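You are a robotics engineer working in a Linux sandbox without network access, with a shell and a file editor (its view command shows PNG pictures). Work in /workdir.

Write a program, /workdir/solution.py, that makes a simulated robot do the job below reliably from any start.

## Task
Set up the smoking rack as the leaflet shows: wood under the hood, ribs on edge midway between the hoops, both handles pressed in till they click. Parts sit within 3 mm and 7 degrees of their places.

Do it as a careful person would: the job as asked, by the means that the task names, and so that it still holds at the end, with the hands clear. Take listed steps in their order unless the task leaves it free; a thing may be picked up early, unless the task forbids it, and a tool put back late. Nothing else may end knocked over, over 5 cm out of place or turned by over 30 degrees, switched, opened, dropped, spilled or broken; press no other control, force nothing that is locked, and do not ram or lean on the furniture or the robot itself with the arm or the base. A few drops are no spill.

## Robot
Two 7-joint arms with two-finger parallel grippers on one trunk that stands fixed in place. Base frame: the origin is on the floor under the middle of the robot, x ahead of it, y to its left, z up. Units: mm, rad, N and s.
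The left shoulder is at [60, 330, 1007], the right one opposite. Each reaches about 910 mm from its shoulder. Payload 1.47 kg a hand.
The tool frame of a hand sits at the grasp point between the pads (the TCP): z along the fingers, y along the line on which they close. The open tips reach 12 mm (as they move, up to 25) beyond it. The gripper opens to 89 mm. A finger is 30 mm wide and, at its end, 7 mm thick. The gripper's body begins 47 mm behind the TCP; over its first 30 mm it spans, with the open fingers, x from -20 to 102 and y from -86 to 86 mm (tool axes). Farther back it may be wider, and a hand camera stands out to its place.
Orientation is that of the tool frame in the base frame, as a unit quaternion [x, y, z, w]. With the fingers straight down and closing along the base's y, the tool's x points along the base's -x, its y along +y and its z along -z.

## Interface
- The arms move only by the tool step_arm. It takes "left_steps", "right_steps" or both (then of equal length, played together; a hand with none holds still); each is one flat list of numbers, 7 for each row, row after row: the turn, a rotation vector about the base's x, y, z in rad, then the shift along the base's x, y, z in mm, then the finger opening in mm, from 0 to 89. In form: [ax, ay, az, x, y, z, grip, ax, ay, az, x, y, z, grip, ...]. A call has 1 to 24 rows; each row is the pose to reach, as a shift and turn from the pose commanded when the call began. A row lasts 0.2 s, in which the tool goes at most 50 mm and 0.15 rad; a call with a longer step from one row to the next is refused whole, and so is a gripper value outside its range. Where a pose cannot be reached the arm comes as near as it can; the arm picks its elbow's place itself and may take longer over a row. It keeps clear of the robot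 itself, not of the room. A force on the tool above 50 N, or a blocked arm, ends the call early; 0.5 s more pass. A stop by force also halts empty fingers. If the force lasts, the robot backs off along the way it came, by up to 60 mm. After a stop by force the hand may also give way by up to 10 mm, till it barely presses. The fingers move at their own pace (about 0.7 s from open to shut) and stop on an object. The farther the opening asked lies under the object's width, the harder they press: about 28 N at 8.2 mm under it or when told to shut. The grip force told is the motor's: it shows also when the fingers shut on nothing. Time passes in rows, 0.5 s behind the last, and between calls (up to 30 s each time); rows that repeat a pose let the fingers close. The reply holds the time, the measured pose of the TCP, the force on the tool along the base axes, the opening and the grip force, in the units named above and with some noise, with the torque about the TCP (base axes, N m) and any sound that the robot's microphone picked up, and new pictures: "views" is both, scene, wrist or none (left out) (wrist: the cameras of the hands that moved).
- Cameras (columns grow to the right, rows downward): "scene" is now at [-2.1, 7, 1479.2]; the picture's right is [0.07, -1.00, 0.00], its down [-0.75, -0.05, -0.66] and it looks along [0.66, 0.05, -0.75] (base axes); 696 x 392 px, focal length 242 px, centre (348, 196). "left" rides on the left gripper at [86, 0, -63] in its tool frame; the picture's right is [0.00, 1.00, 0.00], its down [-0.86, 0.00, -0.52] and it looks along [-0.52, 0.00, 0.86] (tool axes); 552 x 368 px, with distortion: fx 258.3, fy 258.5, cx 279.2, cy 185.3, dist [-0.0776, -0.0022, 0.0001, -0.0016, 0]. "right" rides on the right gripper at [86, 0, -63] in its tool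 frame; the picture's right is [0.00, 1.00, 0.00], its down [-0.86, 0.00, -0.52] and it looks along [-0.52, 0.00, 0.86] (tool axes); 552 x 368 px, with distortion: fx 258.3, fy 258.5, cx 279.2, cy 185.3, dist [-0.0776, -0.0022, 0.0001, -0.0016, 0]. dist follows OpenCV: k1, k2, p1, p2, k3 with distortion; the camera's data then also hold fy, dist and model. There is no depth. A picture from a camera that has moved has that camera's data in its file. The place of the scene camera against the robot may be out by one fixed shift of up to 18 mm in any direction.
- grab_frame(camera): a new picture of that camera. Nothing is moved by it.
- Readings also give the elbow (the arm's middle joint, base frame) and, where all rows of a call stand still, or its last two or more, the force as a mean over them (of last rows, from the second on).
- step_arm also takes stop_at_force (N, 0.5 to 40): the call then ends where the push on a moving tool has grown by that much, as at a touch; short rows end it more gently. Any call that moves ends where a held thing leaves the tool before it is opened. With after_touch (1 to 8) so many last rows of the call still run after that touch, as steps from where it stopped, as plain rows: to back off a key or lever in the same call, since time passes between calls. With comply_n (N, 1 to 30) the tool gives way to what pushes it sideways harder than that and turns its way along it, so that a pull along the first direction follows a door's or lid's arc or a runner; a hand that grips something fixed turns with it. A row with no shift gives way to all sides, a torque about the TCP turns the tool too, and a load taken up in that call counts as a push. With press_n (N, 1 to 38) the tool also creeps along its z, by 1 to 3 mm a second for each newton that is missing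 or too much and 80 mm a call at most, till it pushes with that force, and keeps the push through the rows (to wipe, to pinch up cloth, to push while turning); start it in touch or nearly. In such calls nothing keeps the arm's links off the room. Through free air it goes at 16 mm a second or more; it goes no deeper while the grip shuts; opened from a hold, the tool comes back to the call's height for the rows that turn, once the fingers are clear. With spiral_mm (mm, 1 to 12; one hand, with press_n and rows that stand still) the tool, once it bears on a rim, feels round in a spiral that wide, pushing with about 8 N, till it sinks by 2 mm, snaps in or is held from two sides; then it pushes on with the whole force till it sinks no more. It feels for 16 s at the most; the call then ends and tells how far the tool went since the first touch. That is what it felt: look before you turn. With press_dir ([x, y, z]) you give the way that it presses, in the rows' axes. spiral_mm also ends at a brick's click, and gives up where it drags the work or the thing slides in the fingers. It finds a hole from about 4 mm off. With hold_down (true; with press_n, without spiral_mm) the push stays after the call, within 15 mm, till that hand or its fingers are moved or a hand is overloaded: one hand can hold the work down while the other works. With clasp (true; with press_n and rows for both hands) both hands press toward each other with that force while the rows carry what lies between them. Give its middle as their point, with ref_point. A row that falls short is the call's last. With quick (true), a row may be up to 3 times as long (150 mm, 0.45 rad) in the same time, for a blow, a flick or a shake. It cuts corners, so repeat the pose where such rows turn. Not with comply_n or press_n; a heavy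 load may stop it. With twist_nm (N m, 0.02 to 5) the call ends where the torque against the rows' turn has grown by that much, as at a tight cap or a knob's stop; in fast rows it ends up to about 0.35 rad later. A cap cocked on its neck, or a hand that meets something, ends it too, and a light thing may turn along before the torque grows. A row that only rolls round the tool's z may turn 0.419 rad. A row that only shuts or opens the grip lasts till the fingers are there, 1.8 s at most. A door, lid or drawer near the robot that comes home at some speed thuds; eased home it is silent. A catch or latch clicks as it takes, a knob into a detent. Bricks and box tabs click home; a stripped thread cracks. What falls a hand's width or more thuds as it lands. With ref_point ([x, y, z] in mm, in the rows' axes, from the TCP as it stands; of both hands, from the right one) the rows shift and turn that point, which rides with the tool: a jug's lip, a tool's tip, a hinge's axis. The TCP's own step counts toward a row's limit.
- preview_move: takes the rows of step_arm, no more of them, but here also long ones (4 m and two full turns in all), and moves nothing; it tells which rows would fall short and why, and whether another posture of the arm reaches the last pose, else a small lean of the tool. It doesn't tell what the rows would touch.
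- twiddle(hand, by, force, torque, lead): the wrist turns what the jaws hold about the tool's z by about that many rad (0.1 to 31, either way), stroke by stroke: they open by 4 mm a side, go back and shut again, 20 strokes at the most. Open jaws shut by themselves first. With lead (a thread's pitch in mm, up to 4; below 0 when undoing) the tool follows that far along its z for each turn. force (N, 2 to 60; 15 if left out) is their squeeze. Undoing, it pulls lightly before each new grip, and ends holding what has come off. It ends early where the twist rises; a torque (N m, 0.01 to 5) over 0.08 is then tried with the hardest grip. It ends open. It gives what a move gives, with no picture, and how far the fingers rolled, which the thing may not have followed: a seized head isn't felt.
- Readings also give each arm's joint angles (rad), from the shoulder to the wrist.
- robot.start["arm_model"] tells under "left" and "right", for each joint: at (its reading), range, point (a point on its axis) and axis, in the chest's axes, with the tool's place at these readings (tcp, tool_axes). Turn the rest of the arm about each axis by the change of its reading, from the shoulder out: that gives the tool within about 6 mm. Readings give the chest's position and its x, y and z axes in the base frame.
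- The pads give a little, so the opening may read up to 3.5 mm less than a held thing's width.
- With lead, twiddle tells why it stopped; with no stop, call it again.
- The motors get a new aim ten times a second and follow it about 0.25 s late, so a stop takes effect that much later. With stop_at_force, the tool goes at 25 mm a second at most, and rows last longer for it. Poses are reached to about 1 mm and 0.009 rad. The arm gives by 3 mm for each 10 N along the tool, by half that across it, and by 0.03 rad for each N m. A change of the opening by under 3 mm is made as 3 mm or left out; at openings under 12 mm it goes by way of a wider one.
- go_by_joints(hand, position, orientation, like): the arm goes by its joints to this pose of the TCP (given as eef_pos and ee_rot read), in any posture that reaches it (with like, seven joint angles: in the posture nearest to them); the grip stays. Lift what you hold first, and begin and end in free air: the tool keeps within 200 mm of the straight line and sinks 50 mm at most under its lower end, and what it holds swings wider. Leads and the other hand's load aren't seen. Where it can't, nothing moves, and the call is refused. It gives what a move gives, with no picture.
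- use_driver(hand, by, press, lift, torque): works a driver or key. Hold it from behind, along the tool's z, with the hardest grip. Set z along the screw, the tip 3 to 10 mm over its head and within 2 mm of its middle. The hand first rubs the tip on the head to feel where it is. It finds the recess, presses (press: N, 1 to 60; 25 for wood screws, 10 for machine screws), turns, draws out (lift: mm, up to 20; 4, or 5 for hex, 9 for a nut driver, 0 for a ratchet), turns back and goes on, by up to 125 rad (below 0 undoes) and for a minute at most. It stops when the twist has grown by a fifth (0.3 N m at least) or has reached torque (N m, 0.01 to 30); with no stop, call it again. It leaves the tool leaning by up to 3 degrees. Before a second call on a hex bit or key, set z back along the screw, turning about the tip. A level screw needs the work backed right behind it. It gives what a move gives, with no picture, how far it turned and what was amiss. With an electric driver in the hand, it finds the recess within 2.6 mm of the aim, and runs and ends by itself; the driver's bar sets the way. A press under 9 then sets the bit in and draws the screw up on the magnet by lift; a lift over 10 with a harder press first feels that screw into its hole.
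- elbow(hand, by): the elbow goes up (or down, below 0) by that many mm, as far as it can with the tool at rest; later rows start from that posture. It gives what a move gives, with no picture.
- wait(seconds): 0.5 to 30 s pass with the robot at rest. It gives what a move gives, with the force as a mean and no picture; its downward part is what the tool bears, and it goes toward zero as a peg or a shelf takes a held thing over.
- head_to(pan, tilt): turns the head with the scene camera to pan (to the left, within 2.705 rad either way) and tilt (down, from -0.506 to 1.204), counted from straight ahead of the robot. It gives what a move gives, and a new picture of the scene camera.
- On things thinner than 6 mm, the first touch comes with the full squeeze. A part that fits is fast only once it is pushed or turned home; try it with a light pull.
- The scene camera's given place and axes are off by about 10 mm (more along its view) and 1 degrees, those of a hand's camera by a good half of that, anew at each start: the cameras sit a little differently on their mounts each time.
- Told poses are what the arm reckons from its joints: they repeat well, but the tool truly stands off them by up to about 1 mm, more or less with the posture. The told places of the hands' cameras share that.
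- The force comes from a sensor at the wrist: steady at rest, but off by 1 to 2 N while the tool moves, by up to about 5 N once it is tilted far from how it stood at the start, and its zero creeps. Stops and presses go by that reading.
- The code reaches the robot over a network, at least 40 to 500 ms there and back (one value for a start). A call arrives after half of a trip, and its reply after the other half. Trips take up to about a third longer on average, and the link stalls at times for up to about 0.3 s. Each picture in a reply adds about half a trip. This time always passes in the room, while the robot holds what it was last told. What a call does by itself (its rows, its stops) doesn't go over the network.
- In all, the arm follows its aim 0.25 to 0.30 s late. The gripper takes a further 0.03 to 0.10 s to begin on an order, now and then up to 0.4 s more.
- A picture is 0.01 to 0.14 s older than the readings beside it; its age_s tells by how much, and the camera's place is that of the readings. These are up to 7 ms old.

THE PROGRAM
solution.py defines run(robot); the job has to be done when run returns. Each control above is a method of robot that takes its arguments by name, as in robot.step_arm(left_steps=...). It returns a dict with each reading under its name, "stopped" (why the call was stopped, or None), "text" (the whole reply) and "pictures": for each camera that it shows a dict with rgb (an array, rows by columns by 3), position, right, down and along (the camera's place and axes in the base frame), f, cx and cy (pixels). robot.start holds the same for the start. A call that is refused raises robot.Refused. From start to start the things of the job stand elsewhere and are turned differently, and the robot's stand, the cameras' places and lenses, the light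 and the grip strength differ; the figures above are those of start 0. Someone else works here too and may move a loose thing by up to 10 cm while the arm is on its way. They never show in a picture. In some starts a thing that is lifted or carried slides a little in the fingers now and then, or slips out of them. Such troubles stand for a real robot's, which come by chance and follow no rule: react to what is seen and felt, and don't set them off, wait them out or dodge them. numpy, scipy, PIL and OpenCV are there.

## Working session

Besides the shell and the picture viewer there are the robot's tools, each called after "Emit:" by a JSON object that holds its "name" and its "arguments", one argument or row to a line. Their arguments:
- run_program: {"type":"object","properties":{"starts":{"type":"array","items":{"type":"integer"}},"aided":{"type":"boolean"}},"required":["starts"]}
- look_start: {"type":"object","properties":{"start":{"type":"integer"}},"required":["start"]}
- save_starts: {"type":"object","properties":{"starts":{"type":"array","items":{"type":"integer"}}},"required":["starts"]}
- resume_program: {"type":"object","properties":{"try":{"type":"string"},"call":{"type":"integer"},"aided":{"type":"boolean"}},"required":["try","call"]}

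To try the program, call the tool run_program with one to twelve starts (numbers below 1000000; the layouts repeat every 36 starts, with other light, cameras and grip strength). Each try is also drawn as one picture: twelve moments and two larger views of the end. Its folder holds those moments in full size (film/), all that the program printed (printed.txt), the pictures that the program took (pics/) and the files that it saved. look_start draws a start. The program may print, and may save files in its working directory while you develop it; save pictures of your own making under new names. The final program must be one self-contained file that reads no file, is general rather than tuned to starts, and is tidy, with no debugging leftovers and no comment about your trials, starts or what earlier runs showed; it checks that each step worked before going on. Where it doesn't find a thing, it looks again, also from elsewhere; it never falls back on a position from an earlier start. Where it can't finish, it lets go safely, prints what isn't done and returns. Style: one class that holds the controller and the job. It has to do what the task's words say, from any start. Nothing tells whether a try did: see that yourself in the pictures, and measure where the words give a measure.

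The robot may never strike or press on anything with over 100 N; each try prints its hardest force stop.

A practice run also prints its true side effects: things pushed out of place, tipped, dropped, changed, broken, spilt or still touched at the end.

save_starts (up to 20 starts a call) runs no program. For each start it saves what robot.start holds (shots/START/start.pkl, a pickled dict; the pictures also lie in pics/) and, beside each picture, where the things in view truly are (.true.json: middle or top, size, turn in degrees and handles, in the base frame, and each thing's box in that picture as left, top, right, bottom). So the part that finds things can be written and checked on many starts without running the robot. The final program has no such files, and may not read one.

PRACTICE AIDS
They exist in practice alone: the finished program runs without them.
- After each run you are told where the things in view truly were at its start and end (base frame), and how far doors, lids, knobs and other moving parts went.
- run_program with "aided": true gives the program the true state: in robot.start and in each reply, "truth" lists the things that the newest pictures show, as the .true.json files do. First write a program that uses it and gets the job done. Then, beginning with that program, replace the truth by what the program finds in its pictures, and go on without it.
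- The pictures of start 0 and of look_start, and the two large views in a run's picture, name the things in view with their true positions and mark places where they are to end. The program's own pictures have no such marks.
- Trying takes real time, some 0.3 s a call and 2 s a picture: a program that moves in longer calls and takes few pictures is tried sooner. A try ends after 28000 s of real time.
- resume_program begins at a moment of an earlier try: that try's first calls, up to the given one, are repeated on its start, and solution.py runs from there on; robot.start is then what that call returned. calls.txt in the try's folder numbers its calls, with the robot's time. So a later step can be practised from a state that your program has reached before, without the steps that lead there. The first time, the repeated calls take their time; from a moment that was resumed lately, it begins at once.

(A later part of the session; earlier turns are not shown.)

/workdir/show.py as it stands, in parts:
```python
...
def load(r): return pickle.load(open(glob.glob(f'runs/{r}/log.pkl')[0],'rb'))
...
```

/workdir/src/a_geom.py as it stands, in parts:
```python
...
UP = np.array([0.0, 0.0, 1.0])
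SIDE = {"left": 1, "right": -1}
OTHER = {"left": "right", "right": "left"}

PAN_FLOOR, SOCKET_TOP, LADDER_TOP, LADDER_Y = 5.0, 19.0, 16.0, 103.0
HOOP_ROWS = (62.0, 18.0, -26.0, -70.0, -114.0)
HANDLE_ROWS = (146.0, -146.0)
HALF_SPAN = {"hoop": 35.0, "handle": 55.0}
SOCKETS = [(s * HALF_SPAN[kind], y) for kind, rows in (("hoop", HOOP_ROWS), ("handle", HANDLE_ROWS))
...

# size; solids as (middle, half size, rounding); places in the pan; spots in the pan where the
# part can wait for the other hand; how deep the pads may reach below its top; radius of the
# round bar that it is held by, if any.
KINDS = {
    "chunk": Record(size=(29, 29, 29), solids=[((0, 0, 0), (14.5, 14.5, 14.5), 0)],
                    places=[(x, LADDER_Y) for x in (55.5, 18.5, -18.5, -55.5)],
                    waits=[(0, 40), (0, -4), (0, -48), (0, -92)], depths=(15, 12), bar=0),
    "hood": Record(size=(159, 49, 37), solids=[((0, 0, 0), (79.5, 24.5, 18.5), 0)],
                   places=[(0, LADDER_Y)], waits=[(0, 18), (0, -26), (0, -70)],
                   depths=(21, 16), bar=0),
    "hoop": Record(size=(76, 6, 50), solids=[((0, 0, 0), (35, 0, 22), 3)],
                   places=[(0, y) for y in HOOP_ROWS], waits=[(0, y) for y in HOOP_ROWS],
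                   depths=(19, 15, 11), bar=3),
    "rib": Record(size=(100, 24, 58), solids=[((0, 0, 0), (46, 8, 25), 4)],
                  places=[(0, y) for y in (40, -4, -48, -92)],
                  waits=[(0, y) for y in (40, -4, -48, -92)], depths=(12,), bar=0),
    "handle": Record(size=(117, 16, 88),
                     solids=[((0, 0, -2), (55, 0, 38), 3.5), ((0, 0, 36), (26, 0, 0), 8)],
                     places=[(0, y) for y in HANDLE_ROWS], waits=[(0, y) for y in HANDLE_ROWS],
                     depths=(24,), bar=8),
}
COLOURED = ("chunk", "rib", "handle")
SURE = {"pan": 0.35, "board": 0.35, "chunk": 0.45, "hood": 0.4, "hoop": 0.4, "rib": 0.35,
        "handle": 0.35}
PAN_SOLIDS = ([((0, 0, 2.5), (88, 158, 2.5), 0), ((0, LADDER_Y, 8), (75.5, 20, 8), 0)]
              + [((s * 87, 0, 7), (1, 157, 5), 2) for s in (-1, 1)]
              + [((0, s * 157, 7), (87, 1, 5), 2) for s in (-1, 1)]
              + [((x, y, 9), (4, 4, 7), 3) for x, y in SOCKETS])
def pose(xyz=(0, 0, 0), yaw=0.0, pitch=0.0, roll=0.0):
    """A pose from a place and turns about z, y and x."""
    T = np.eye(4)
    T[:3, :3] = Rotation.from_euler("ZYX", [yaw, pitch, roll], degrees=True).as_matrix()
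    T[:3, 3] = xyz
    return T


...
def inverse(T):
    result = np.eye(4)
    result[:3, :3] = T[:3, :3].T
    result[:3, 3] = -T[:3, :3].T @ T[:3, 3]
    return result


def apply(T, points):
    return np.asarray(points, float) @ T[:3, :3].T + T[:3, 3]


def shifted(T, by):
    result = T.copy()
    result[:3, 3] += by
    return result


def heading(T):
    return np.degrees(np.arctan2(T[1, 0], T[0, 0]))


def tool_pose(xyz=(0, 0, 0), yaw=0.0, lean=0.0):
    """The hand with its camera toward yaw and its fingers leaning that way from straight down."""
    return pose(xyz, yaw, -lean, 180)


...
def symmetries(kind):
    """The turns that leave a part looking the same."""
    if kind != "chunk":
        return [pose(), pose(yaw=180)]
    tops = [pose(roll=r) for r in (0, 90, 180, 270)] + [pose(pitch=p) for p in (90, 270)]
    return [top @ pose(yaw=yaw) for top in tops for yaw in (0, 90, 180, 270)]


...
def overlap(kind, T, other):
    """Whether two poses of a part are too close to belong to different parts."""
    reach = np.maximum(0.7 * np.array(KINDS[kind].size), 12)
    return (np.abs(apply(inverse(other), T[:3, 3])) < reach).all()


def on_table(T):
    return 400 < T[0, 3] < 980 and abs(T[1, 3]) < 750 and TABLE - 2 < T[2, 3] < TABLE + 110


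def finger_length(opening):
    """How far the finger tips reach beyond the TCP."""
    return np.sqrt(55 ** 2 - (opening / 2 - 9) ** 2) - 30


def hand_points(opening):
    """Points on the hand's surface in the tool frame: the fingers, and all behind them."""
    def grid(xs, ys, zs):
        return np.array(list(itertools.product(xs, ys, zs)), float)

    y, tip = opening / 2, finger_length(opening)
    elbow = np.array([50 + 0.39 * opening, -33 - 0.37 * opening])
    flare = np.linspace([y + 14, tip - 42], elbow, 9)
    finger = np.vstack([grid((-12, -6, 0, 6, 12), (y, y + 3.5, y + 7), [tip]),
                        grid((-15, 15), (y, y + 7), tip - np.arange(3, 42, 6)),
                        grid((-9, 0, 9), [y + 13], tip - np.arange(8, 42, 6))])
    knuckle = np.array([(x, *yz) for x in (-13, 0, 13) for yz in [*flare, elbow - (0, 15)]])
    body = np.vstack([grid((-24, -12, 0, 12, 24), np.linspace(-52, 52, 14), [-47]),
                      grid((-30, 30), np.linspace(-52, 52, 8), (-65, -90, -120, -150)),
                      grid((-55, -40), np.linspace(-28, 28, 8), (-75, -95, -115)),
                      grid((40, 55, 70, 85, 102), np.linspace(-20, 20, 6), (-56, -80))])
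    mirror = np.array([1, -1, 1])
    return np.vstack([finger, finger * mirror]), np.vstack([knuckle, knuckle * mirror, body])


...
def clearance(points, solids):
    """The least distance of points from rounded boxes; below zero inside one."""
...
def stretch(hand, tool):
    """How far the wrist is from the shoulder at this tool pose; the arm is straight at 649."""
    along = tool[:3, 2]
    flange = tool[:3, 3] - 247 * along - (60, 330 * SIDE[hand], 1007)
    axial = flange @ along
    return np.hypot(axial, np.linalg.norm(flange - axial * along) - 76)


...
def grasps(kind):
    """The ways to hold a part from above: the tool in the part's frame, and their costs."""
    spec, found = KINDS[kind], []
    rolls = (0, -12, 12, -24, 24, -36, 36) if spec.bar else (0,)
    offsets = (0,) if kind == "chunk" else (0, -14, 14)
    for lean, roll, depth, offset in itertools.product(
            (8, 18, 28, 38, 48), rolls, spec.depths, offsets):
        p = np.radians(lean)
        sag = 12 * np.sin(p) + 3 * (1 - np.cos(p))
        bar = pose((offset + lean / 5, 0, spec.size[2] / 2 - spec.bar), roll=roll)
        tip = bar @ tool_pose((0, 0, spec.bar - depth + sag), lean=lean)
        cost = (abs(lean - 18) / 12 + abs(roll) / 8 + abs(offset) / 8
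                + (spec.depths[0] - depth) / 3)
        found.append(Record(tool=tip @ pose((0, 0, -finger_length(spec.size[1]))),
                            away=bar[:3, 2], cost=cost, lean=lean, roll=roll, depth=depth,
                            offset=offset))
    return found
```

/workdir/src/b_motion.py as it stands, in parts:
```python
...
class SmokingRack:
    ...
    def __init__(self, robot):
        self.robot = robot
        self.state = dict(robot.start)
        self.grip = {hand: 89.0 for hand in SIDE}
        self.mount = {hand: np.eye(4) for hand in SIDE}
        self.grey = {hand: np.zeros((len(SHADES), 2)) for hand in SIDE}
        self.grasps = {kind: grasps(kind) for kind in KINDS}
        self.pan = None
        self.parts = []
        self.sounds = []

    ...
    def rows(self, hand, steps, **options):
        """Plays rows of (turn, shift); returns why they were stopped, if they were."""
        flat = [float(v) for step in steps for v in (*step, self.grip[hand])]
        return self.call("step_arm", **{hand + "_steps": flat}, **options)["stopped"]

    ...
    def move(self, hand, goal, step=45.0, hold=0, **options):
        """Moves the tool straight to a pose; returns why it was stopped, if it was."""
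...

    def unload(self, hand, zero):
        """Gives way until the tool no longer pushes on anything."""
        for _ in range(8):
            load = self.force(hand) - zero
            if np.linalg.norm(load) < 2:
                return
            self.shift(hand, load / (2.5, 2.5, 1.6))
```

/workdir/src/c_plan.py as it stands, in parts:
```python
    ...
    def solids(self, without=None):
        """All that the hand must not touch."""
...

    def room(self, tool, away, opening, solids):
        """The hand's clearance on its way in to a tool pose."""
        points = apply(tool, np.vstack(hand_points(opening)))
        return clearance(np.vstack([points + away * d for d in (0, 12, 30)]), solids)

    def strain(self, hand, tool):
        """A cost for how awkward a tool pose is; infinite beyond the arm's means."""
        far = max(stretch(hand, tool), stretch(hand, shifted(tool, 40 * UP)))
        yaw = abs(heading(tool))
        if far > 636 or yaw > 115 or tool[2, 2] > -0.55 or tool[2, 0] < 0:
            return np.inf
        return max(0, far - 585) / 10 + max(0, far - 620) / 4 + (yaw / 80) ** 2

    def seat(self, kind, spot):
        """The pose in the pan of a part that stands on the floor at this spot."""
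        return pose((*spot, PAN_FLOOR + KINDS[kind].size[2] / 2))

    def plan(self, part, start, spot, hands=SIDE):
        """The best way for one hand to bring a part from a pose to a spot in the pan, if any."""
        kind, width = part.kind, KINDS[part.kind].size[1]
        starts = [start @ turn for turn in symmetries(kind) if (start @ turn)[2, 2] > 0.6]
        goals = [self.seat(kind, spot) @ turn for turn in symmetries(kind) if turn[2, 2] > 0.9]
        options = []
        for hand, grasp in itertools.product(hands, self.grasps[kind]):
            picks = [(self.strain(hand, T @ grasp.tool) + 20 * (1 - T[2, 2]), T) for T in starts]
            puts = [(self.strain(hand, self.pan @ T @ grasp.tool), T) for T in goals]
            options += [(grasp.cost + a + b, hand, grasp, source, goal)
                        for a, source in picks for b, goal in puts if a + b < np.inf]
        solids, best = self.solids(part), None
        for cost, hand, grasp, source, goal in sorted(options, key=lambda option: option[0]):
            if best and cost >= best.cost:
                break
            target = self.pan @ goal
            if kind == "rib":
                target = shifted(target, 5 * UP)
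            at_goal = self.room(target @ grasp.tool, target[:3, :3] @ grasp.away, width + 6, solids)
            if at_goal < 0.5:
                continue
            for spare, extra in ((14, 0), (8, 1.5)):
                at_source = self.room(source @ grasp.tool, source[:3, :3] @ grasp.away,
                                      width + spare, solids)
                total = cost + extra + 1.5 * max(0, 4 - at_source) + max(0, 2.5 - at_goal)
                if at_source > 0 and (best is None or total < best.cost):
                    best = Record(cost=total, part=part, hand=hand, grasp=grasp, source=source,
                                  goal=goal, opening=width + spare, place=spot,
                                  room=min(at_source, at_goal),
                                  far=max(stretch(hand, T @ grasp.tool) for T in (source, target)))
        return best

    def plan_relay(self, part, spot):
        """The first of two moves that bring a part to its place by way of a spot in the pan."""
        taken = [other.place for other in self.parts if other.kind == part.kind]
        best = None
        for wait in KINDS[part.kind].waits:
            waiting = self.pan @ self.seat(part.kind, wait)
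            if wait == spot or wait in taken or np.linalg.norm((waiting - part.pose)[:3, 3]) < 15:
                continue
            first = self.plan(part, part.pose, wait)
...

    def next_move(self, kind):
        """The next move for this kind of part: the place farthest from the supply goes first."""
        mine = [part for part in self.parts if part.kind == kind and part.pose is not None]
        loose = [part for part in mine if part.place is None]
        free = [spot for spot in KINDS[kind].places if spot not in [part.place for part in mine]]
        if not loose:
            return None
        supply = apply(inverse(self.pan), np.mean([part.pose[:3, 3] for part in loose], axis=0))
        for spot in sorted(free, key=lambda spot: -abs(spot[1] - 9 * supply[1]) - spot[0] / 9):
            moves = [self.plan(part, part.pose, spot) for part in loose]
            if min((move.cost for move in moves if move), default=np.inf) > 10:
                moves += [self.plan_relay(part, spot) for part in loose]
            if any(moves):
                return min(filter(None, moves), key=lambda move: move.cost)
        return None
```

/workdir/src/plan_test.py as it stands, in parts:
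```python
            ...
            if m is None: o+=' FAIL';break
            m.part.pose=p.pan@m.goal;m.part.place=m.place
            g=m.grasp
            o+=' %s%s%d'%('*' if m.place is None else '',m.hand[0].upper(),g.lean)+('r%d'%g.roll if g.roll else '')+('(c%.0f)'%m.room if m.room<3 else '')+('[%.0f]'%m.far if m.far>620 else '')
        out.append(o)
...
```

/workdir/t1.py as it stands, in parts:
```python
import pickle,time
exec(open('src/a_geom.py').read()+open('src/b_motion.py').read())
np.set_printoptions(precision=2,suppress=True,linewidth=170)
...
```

```bash
cd /workdir; cat > t9.py <<'EOF'
import sys,pickle,time
exec(open('src/a_geom.py').read())
exec('class P:\n'+open('src/c_plan.py').read())
NAME={'hickory chunk':'chunk','smoke hood':'hood','wire hoop':'hoop','rib portion':'rib','carrying handle':'handle'}
L=pickle.load(open('layouts.pkl','rb'))
p=P();p.parts=[];p.grasps={k:grasps(k) for k in KINDS}
for t in L[0]:
    if t['name']=='smoking pan': p.pan=pose((*t['centre'][:2],740),t['yaw']+90)
    elif t['name'] in NAME: p.parts.append(Record(kind=NAME[t['name']],pose=pose(t['centre'],t['yaw']+90),place=None))
for q in p.parts:
    if q.kind in('rib','chunk'): print(q.kind,q.pose[:3,3],heading(q.pose))
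for q in p.parts:
    if q.kind=='chunk' and q.pose[0,3]>800:
        print(q.pose[:3,3]);sol=p.solids(q)
        for turn in (0,90,180,270):
            T=q.pose@pose(yaw=turn)
            if abs(heading(T))>115: continue
            print(' yaw',round(heading(T)))
            for lean in (8,18,23,28,33,38,43,48):
                o=''
                for depth in (15,12,9):
                    pr=np.radians(lean);sag=12*np.sin(pr)+3*(1-np.cos(pr))
                    tool=T@pose((lean/5,0,14.5))@tool_pose((0,0,-depth+sag),lean=lean)@pose((0,0,-finger_length(29)))
                    o+='  d%d far %.0f room %.1f/%.1f'%(depth,max(stretch('right',tool),stretch('right',shifted(tool,40*UP))),p.room(tool,UP,43,sol),p.room(tool,UP,37,sol))
                print('   ',lean,o)
EOF
python3 t9.py
```

```text
chunk [ 532. -149.  754.] -175.00000000000003
chunk [545. -34. 754.] 42.0
chunk [ 835. -146.  754.] -17.0
chunk [ 846. -253.  754.] -96.99999999999999
rib [538.  90. 769.] 91.0
rib [ 720. -132.  779.] 7.0
rib [ 778. -197.  779.] -3.0000000000000004
rib [ 734. -255.  779.] 3.0000000000000004
[ 835. -146.  754.]
 yaw -17
    8   d15 far 692 room 1.4/1.8  d12 far 692 room 2.9/4.2  d9 far 692 room 5.1/6.2
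    18   d15 far 656 room 1.6/2.3  d12 far 656 room 3.6/4.4  d9 far 656 room 5.6/6.8
    23   d15 far 639 room 0.8/1.7  d12 far 639 room 3.1/3.7  d9 far 639 room 5.0/5.9
    28   d15 far 625 room 0.4/0.4  d12 far 625 room 1.9/2.8  d9 far 625 room 4.2/4.9
    33   d15 far 612 room -1.6/-0.7  d12 far 612 room 0.9/1.2  d9 far 612 room 2.7/3.4
    38   d15 far 601 room -2.5/-2.7  d12 far 601 room -1.1/-0.6  d9 far 600 room 1.1/1.7
    43   d15 far 592 room -10.1/-10.1  d12 far 592 room -7.1/-7.1  d9 far 591 room -4.1/-4.1
    48   d15 far 585 room -9.7/-9.7  d12 far 584 room -9.7/-9.7  d9 far 584 room -9.7/-9.7
 yaw 73
    8   d15 far 705 room 14.7/14.1  d12 far 705 room 17.0/17.1  d9 far 705 room 19.3/19.8
    18   d15 far 685 room 11.1/11.1  d12 far 685 room 13.9/13.9  d9 far 685 room 16.8/16.8
    23   d15 far 676 room 7.2/7.2  d12 far 676 room 10.1/10.1  d9 far 676 room 13.1/13.1
    28   d15 far 668 room 3.5/3.5  d12 far 668 room 6.5/6.5  d9 far 668 room 9.5/9.5
    33   d15 far 661 room -0.4/-0.4  d12 far 661 room 2.6/2.6  d9 far 661 room 5.6/5.6
    38   d15 far 656 room -4.7/-4.7  d12 far 656 room -1.7/-1.7  d9 far 656 room 1.3/1.3
    43   d15 far 652 room -9.4/-9.4  d12 far 652 room -6.4/-6.4  d9 far 651 room -3.4/-3.4
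    48   d15 far 649 room -11.2/-11.2  d12 far 648 room -11.2/-11.2  d9 far 648 room -8.4/-8.4
 yaw -107
    8   d15 far 742 room 14.7/14.1  d12 far 743 room 17.7/17.1  d9 far 743 room 20.5/20.1
    18   d15 far 768 room 14.8/14.2  d12 far 768 room 17.8/17.2  d9 far 768 room 20.8/20.2
    23   d15 far 781 room 14.8/14.2  d12 far 781 room 17.8/17.2  d9 far 781 room 20.8/20.2
    28   d15 far 794 room 14.9/14.3  d12 far 794 room 17.9/17.3  d9 far 794 room 20.9/20.3
    33   d15 far 806 room 15.0/14.4  d12 far 806 room 18.0/17.4  d9 far 807 room 21.0/20.4
    38   d15 far 819 room 15.1/14.6  d12 far 819 room 18.1/17.6  d9 far 819 room 21.1/20.6
    43   d15 far 831 room 15.2/14.7  d12 far 831 room 18.2/17.7  d9 far 831 room 21.2/20.7
    48   d15 far 844 room 15.0/14.6  d12 far 843 room 18.0/17.6  d9 far 843 room 21.0/20.6
[ 846. -253.  754.]
 yaw -97
    8   d15 far 725 room 14.1/14.1  d12 far 725 room 16.0/16.8  d9 far 725 room 18.2/19.0
    18   d15 far 738 room 10.2/10.2  d12 far 738 room 12.1/12.1  d9 far 738 room 13.1/13.2
    23   d15 far 744 room 7.1/7.0  d12 far 745 room 8.3/8.4  d9 far 745 room 9.6/9.8
    28   d15 far 751 room 3.0/3.1  d12 far 752 room 4.5/4.7  d9 far 752 room 6.3/6.2
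    33   d15 far 759 room -1.1/-0.5  d12 far 759 room 1.0/0.8  d9 far 759 room 2.5/2.6
    38   d15 far 766 room -4.7/-4.7  d12 far 766 room -2.5/-3.1  d9 far 766 room -1.2/-0.6
    43   d15 far 774 room -6.7/-7.4  d12 far 774 room -5.9/-5.4  d9 far 774 room -3.8/-4.1
    48   d15 far 782 room -10.1/-10.3  d12 far 782 room -8.7/-8.3  d9 far 782 room -6.6/-7.3
 yaw -7
    8   d15 far 681 room 5.6/5.6  d12 far 681 room 5.9/6.0  d9 far 681 room 6.7/6.9
    18   d15 far 640 room -1.1/-1.3  d12 far 640 room -0.5/0.1  d9 far 640 room 1.0/1.0
    23   d15 far 621 room -4.4/-4.2  d12 far 621 room -3.3/-2.5  d9 far 621 room -1.8/-1.4
    28   d15 far 605 room -6.4/-6.2  d12 far 605 room -4.9/-4.5  d9 far 605 room -3.8/-2.1
    33   d15 far 591 room -8.8/-6.8  d12 far 590 room -5.8/-6.3  d9 far 590 room -5.1/-3.8
    38   d15 far 579 room -9.3/-9.6  d12 far 578 room -8.5/-6.6  d9 far 578 room -5.5/-6.4
    43   d15 far 569 room -10.5/-10.8  d12 far 569 room -9.4/-9.7  d9 far 568 room -8.5/-6.7
    48   d15 far 562 room -10.4/-10.9  d12 far 561 room -10.4/-10.9  d9 far 561 room -10.1/-10.1
 yaw 83
    8   d15 far 709 room 11.0/11.6  d12 far 709 room 13.1/13.6  d9 far 709 room 15.0/15.8
    18   d15 far 702 room 11.5/12.1  d12 far 702 room 13.7/14.3  d9 far 702 room 15.9/16.7
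    23   d15 far 699 room 11.4/12.0  d12 far 699 room 13.4/14.0  d9 far 699 room 15.5/16.3
    28   d15 far 697 room 12.1/12.5  d12 far 697 room 13.7/14.3  d9 far 697 room 15.5/16.4
    33   d15 far 696 room 13.2/13.6  d12 far 696 room 14.4/15.1  d9 far 696 room 15.9/16.8
    38   d15 far 696 room 13.6/14.2  d12 far 695 room 15.5/16.2  d9 far 695 room 16.7/17.5
    43   d15 far 696 room 13.6/14.3  d12 far 696 room 15.5/16.3  d9 far 696 room 17.6/18.4
    48   d15 far 698 room 14.2/14.6  d12 far 697 room 15.7/16.6  d9 far 697 room 17.5/18.3
```

```bash
cd /workdir; cat >> t9.py <<'EOF'
print('=====')
q=[q for q in p.parts if q.kind=='chunk' and q.pose[0,3]>840][0];sol=p.solids(q)
for skew in (-12,0,12):
  for off in (0,5):
    T=q.pose@pose(yaw=90+skew)
    for lean in (18,21,24,28):
        o=''
        for depth in (12,9):
            pr=np.radians(lean);sag=12*np.sin(pr)+3*(1-np.cos(pr))
            tool=T@pose((lean/5+off,0,14.5))@tool_pose((0,0,-depth+sag),lean=lean)@pose((0,0,-finger_length(29)))
            o+='  d%d far %.0f room %.1f/%.1f'%(depth,max(stretch('right',tool),stretch('right',shifted(tool,40*UP))),p.room(tool,UP,43,sol),p.room(tool,UP,37,sol))
        print(skew,off,lean,o)
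EOF
python3 t9.py | sed -n '/=====/,$p'
```

```text
=====
-12 0 18   d12 far 645 room 9.3/8.8  d9 far 645 room 9.3/9.1
-12 0 21   d12 far 634 room 7.7/7.2  d9 far 635 room 7.9/7.4
-12 0 24   d12 far 625 room 6.0/5.5  d9 far 624 room 6.3/5.8
-12 0 28   d12 far 613 room 3.6/3.3  d9 far 612 room 4.2/3.8
-12 5 18   d12 far 650 room 13.2/13.2  d9 far 650 room 14.2/13.8
-12 5 21   d12 far 639 room 11.4/11.4  d9 far 639 room 12.7/12.1
-12 5 24   d12 far 629 room 9.4/9.4  d9 far 629 room 11.0/10.6
-12 5 28   d12 far 617 room 6.5/6.5  d9 far 617 room 8.9/8.4
0 0 18   d12 far 640 room -0.5/0.1  d9 far 640 room 1.0/1.0
0 0 21   d12 far 628 room -2.2/-1.6  d9 far 628 room -0.7/-0.6
0 0 24   d12 far 618 room -3.8/-2.9  d9 far 618 room -2.2/-1.7
0 0 28   d12 far 605 room -4.9/-4.5  d9 far 605 room -3.8/-2.1
0 5 18   d12 far 645 room 4.5/4.3  d9 far 645 room 5.2/5.4
0 5 21   d12 far 633 room 2.6/2.3  d9 far 633 room 3.3/3.6
0 5 24   d12 far 623 room 0.5/0.4  d9 far 622 room 1.5/1.9
0 5 28   d12 far 610 room -2.2/-1.9  d9 far 609 room -0.8/-0.7
12 0 18   d12 far 638 room 0.4/0.9  d9 far 638 room 2.1/3.2
12 0 21   d12 far 626 room -0.4/0.6  d9 far 626 room 1.8/2.6
12 0 24   d12 far 615 room -1.2/0.4  d9 far 615 room 1.5/2.0
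12 0 28   d12 far 602 room -1.9/-1.2  d9 far 602 room 0.1/1.3
12 5 18   d12 far 643 room 0.2/0.4  d9 far 643 room 1.5/2.9
12 5 21   d12 far 631 room -0.6/0.0  d9 far 631 room 1.2/2.2
12 5 24   d12 far 620 room -1.6/-0.2  d9 far 620 room 0.9/1.5
12 5 28   d12 far 607 room -2.6/-1.3  d9 far 607 room -0.2/0.7
```

```bash
cd /workdir; python3 - <<'EOF'
import pickle,glob,collections,numpy as np
O=collections.defaultdict(list)
for f in glob.glob('runs/012_*/log.pkl'):
    for p in pickle.load(open(f,'rb')):
        if p['tag'].startswith('hover'): O[p['tag']].append(round(p['open'],1))
for k,v in O.items(): print(k,sorted(v))
EOF
grep -h -A7 '^handle' runs/012_start{38,41}/notes.txt | cut -c1-120 | head -40
```

```text
hover chunk [19.4, 28.7, 28.7, 28.7, 28.8, 28.8, 28.9, 28.9, 28.9, 28.9, 28.9, 28.9, 28.9, 28.9, 28.9, 29.2, 29.2, 29.2, 29.2, 29.2, 29.3, 29.3, 31.1, 40.0]
hover hood [48.8, 49.0, 49.1, 49.1, 49.1, 49.3]
hover hoop [5.9, 5.9, 5.9, 5.9, 5.9, 5.9, 5.9, 5.9, 5.9, 5.9, 5.9, 5.9, 5.9, 5.9, 5.9, 6.0, 6.0, 6.0, 6.0, 6.0, 6.1, 6.1, 6.1, 6.1, 6.1, 6.1, 6.1, 6.1, 6.1, 6.1]
hover rib [22.2, 22.4, 22.4, 22.4, 22.4, 22.4, 22.4, 22.4, 22.4, 22.4, 22.4, 22.6, 22.6, 22.6, 22.8, 22.8, 22.9, 22.9, 22.9, 22.9, 22.9, 22.9, 22.9, 22.9]
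hover handle [5.3, 15.5, 15.6, 15.6, 15.6, 15.6, 15.6, 15.6, 15.7, 15.9, 15.9, 16.0, 16.0, 16.0]
handle left lean 48 roll -12 grip 22  dz 10.1 stop
      f 10 d [ 0.8 -1.4  2.9] F [-0.8  1.  10.4] [] 
      f 16 d [ 0.6 -3.6  2.8] F [-2.2  1.2 16.2] [] 
      f 22 d [-0.2 -3.6  2.1] F [-1.   0.1 21.5] [] 
      f 28 d [-0.8 -1.4  1.2] F [-1.8  1.9 27.5] ['snap']  -> [ 1.6 -0.9  0. ] 0 
handle left lean 18 roll 0 grip 25  dz 1.2 stop
      f 10 d [ 0.9 -0.8  1.5] F [-1.3  0.2  9.6] [] 
      f 16 d [-0.5  0.1  0.2] F [-2.4  0.7 15.7] ['snap']  -> [-0.2 -0.9  0. ] 0 
--
handle left lean 38 roll -24 grip 27  dz 1.9 
      f 10 d [ 1.2 -1.4  3.6] F [-1.1  0.7 11.8] [] 
      f 16 d [ 1.1 -4.5  3. ] F [-2.1  0.  17.6] [] 
      f 22 d [ 0.1 -2.1  1.8] F [-2.5  2.6 22.3] ['snap']  -> [ 0.2 -0.6  0. ] 0 ['pop', 'snap']
handle left lean 18 roll 0 grip 26  dz 1.5 stop
      f 10 d [ 1.3 -1.9  1.6] F [-1.6  0.  10.6] [] 
      f 16 d [ 1.5 -3.1  1.3] F [-1.5 -0.3 16.1] [] 
      f 22 d [ 1.2 -3.7  1. ] F [-1.  -0.4 21.5] [] 
      f 28 d [ 1.1 -3.2  0.3] F [-0.7  0.5 27.7] ['snap']  -> [ 0.7 -0.5  0. ] 0 
```

```bash
cd /workdir; python3 - <<'EOF'
import re
s=open('src/a_geom.py').read()
a=s.index('# size; solids as');b=s.index('PAN_SOLIDS = ')
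s=s[:a]+'''# size; solids as (middle, half size, rounding); places in the pan; spots in the pan where the
# part can wait for the other hand; how deep the pads may reach below its top; radius of the
# round bar that it is held by, if any; how high it hovers over its place; from how high it is
# let go; the push that overcomes a binding fit.
KINDS = {
    "chunk": Record(size=(29, 29, 29), solids=[((0, 0, 0), (14.5, 14.5, 14.5), 0)],
                    places=[(x, LADDER_Y) for x in (55.5, 18.5, -18.5, -55.5)],
                    waits=[(0, y) for y in GAP_ROWS], depths=(15, 12), bar=0,
                    hover=28, gap=0, push=0),
    "hood": Record(size=(159, 49, 37), solids=[((0, 0, 0), (79.5, 24.5, 18.5), 0)],
                   places=[(0, LADDER_Y)], waits=[(0, y) for y in HOOP_ROWS[1:4]],
                   depths=(21, 16), bar=0, hover=45, gap=0, push=0),
    "hoop": Record(size=(76, 6, 50), solids=[((0, 0, 0), (35, 0, 22), 3)],
                   places=[(0, y) for y in HOOP_ROWS], waits=[(0, y) for y in HOOP_ROWS],
                   depths=(19, 15, 11), bar=3, hover=30, gap=0, push=16),
    "rib": Record(size=(100, 24, 58), solids=[((0, 0, 0), (46, 8, 25), 4)],
                  places=[(0, y) for y in GAP_ROWS], waits=[(0, y) for y in GAP_ROWS],
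                  depths=(12,), bar=0, hover=65, gap=5, push=0),
    "handle": Record(size=(117, 16, 88),
                     solids=[((0, 0, -2), (55, 0, 38), 3.5), ((0, 0, 36), (26, 0, 0), 8)],
                     places=[(0, y) for y in HANDLE_ROWS], waits=[(0, y) for y in HANDLE_ROWS],
                     depths=(24,), bar=8, hover=30, gap=0, push=10),
}
COLOURED = ("chunk", "rib", "handle")
SURE = {"pan": 0.3, "board": 0.3, "chunk": 0.4, "hood": 0.4, "hoop": 0.35, "rib": 0.35,
        "handle": 0.35}
'''+s[b:]
s=s.replace('HANDLE_ROWS = (146.0, -146.0)\n','GAP_ROWS = (40.0, -4.0, -48.0, -92.0)\nHANDLE_ROWS = (146.0, -146.0)\n')
s=s.replace('''OTHER = {"left": "right", "right": "left"}
''','''OTHER = {"left": "right", "right": "left"}
CAMERA = (86.0, 0.0, -63.0)
''')
s=s.replace("offsets = (0,) if kind == \"chunk\" else (0, -14, 14)","offsets = (0, 5) if kind == \"chunk\" else (0, -14, 14)")
s=s.replace("+ abs(offset) / 8\n","+ 12 * abs(offset) / spec.size[0]\n")
s=s.replace("""cost=cost, lean=lean, roll=roll, depth=depth,
                            offset=offset))""","""cost=cost, lean=lean, roll=roll, depth=depth))""")
s=s.replace('''def on_table(T):''','''def tilt(T):
    return np.degrees(np.arccos(min(1.0, T[2, 2])))


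def on_table(T):''')
open('src/a_geom.py','w').write(s)

s=open('src/b_motion.py').read()
a=s.index('    def unload(');
s=s[:a]+'''    def press(self, hand, force):
        """Pushes straight down with this force, giving way sideways."""
        return self.rows(hand, [(0,) * 6] * 11, press_n=force, press_dir=[0, 0, -1], comply_n=2)

'''
s=s.replace('''        self.pan = None
        self.parts = []
''','''        self.pan = self.board = None
        self.parts = [Record(kind=kind, pose=None, last=None, place=None, tries=0)
                      for kind, spec in KINDS.items() for _ in spec.places]
''')
open('src/b_motion.py','w').write(s)

s=open('src/c_plan.py').read()
a=s.index('    def plan(');b=s.index('    def next_move')
s=s[:a]+'''    def plan(self, part, start, spot, hands=SIDE):
        """The best way for one hand to bring a part from a pose to a spot in the pan, if any."""
        kind, spec = part.kind, KINDS[part.kind]
        skews = (0, -10, 10) if kind == "chunk" else (0,)
        starts = [(abs(skew) / 3 + tilt(start @ turn) ** 2 / 300, start @ turn @ pose(yaw=skew))
                  for turn in symmetries(kind) if tilt(start @ turn) < 52 for skew in skews]
        goals = [self.seat(kind, spot) @ turn for turn in symmetries(kind) if tilt(turn) < 1]
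        options = []
        for hand, grasp in itertools.product(hands, self.grasps[kind]):
            picks = [(cost + self.strain(hand, T @ grasp.tool), T) for cost, T in starts]
            puts = [(self.strain(hand, self.pan @ T @ grasp.tool), T) for T in goals]
            options += [(grasp.cost + a + b, hand, grasp, source, goal)
                        for a, source in picks for b, goal in puts if a + b < np.inf]
        solids, best = self.solids(part), None
        for cost, hand, grasp, source, goal in sorted(options, key=lambda option: option[0]):
            if best and cost >= best.cost:
                break
            at_goal = self.room(shifted(self.pan @ goal, spec.gap * UP), grasp, spec.size[1] + 6, solids)
            if at_goal < 0.5:
                continue
            for spare, extra in ((14, 0), (8, 1.5)):
                at_source = self.room(source, grasp, spec.size[1] + spare, solids)
                total = cost + extra + 1.5 * max(0, 4 - at_source) + max(0, 2.5 - at_goal)
                if at_source > 0 and (best is None or total < best.cost):
                    best = Record(cost=total, part=part, hand=hand, grasp=grasp, source=source,
                                  goal=goal, opening=spec.size[1] + spare, spot=spot, final=True)
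        return best

    def plan_relay(self, part, spot):
        """The first of two moves that bring a part to its place by way of a spot in the pan."""
        others = [other.pose for other in self.parts if other.kind == part.kind and other.pose is not None]
        best = None
        for wait in KINDS[part.kind].waits:
            waiting = self.pan @ self.seat(part.kind, wait)
            if wait == spot or any(overlap(part.kind, T, waiting) for T in others):
                continue
            first = self.plan(part, part.pose, wait)
            second = first and self.plan(part, waiting, spot, [OTHER[first.hand]])
            if second and (best is None or first.cost + second.cost + 8 < best.cost):
                best = first
                best.cost, best.final = first.cost + second.cost + 8, False
        return best

'''+s[b:]
s=s.replace('''    def room(self, tool, away, opening, solids):
        """The hand's clearance on its way in to a tool pose."""
        points = apply(tool, np.vstack(hand_points(opening)))
        return clearance(np.vstack([points + away * d for d in (0, 12, 30)]), solids)
''','''    def room(self, T, grasp, opening, solids):
        """The hand's clearance on its way in to a grasp of a part at T."""
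        points = apply(grasp.tool, hand_points(opening))
        return clearance(apply(T, np.vstack([points + grasp.away * d for d in (0, 12, 30)])), solids)
''')
a=s.index('    def next_move')
s=s[:a]+'''    def next_move(self, kind):
        """The next move for this kind of part: the place farthest from the supply goes first."""
        mine = [part for part in self.parts if part.kind == kind and part.pose is not None]
        loose = [part for part in mine if part.place is None]
        free = [spot for spot in KINDS[kind].places if spot not in [part.place for part in mine]]
        if not loose:
            return None
        supply = apply(inverse(self.pan), np.mean([part.pose[:3, 3] for part in loose], axis=0))
        for spot in sorted(free, key=lambda spot: -abs(spot[1] - 9 * supply[1]) - spot[0] / 9):
            there = self.pan @ self.seat(kind, spot)
            movers = [part for part in loose if overlap(kind, part.pose, there)] or loose
            moves = [self.plan(part, part.pose, spot) for part in movers]
            if min((move.cost for move in moves if move), default=np.inf) > 10:
                moves += [self.plan_relay(part, spot) for part in movers]
            if any(moves):
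                return min(filter(None, moves), key=lambda move: move.cost)
        return None

'''
open('src/c_plan.py','w').write(s)
s=open('src/a_geom.py').read()
s=s.replace('''"""Points on the hand's surface in the tool frame: the fingers, and all behind them."""''','''"""Points on the hand's surface in the tool frame."""''')
s=s.replace("return np.vstack([finger, finger * mirror]), np.vstack([knuckle, knuckle * mirror, body])","return np.vstack([finger, finger * mirror, knuckle, knuckle * mirror, body])")
open('src/a_geom.py','w').write(s)

s=open('src/plan_test.py').read()
s=s.replace("m.part.place=m.place","m.part.place=m.spot if m.final else None").replace("'*' if m.place is None else ''","'' if m.final else '*'")
s=s.replace("+('(c%.0f)'%m.room if m.room<3 else '')+('[%.0f]'%m.far if m.far>620 else '')","+('(%.0f)'%m.cost if m.cost>6 else '')")
open('src/plan_test.py','w').write(s)
EOF
python3 src/plan_test.py 0 1 6 12 23 27 30 35
```

```text
0 chunk: L18 L18 *R28(18) L18 R38(17) hood: L18 hoop: L18 L18 L18 L18 L18r12 rib: L18 R38 R28 R28 handle: L18 L18 4s
1 chunk: L18 L38 R28 R18 hood: L18 hoop: L48 L28 L28 L18 L18r12 rib: R28 R18 R18 R18 handle: L48 L18 2s
6 chunk: R18 R18 R18 R18 hood: L48 hoop: L38 L28 L18 L18 L18r12 rib: R28 R18 R18 R18 handle: L38r-24 L18 2s
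12 chunk: R28 R18 R18 L18 hood: L28 hoop: R38 R48 L48 L38 L38r12 rib: R18 R18 R18 R18 handle: *L18(9) R28 L18 3s
23 chunk: R28 R18 R18 R28 hood: L18 hoop: R38 R48 L48 L38 L38r12 rib: R18 R18 R18 R18 handle: *L18(9) R28 L18 3s
27 chunk: R38 R28 R18 R18 hood: L28 hoop: R38 R48 R48r12 L48 L38r12 rib: R18 R18 R18 handle: *L28(10) R28 L28 3s
30 chunk: R48 R28 R28(9) R38(10) hood: L28 hoop: R48 R48r12 L48r-12 L48 L38r12(6) rib: R18 R18 R18 R18 handle: *L18(10) R28 L18 4s
35 chunk: R28 R18 R18 hood: L28 hoop: R38 R48 L48 L38 L38r12 rib: R18 R18 R18 R18 handle: *L18(9) R28 L18 2s<string>:141: RuntimeWarning: invalid value encountered in arccos
```

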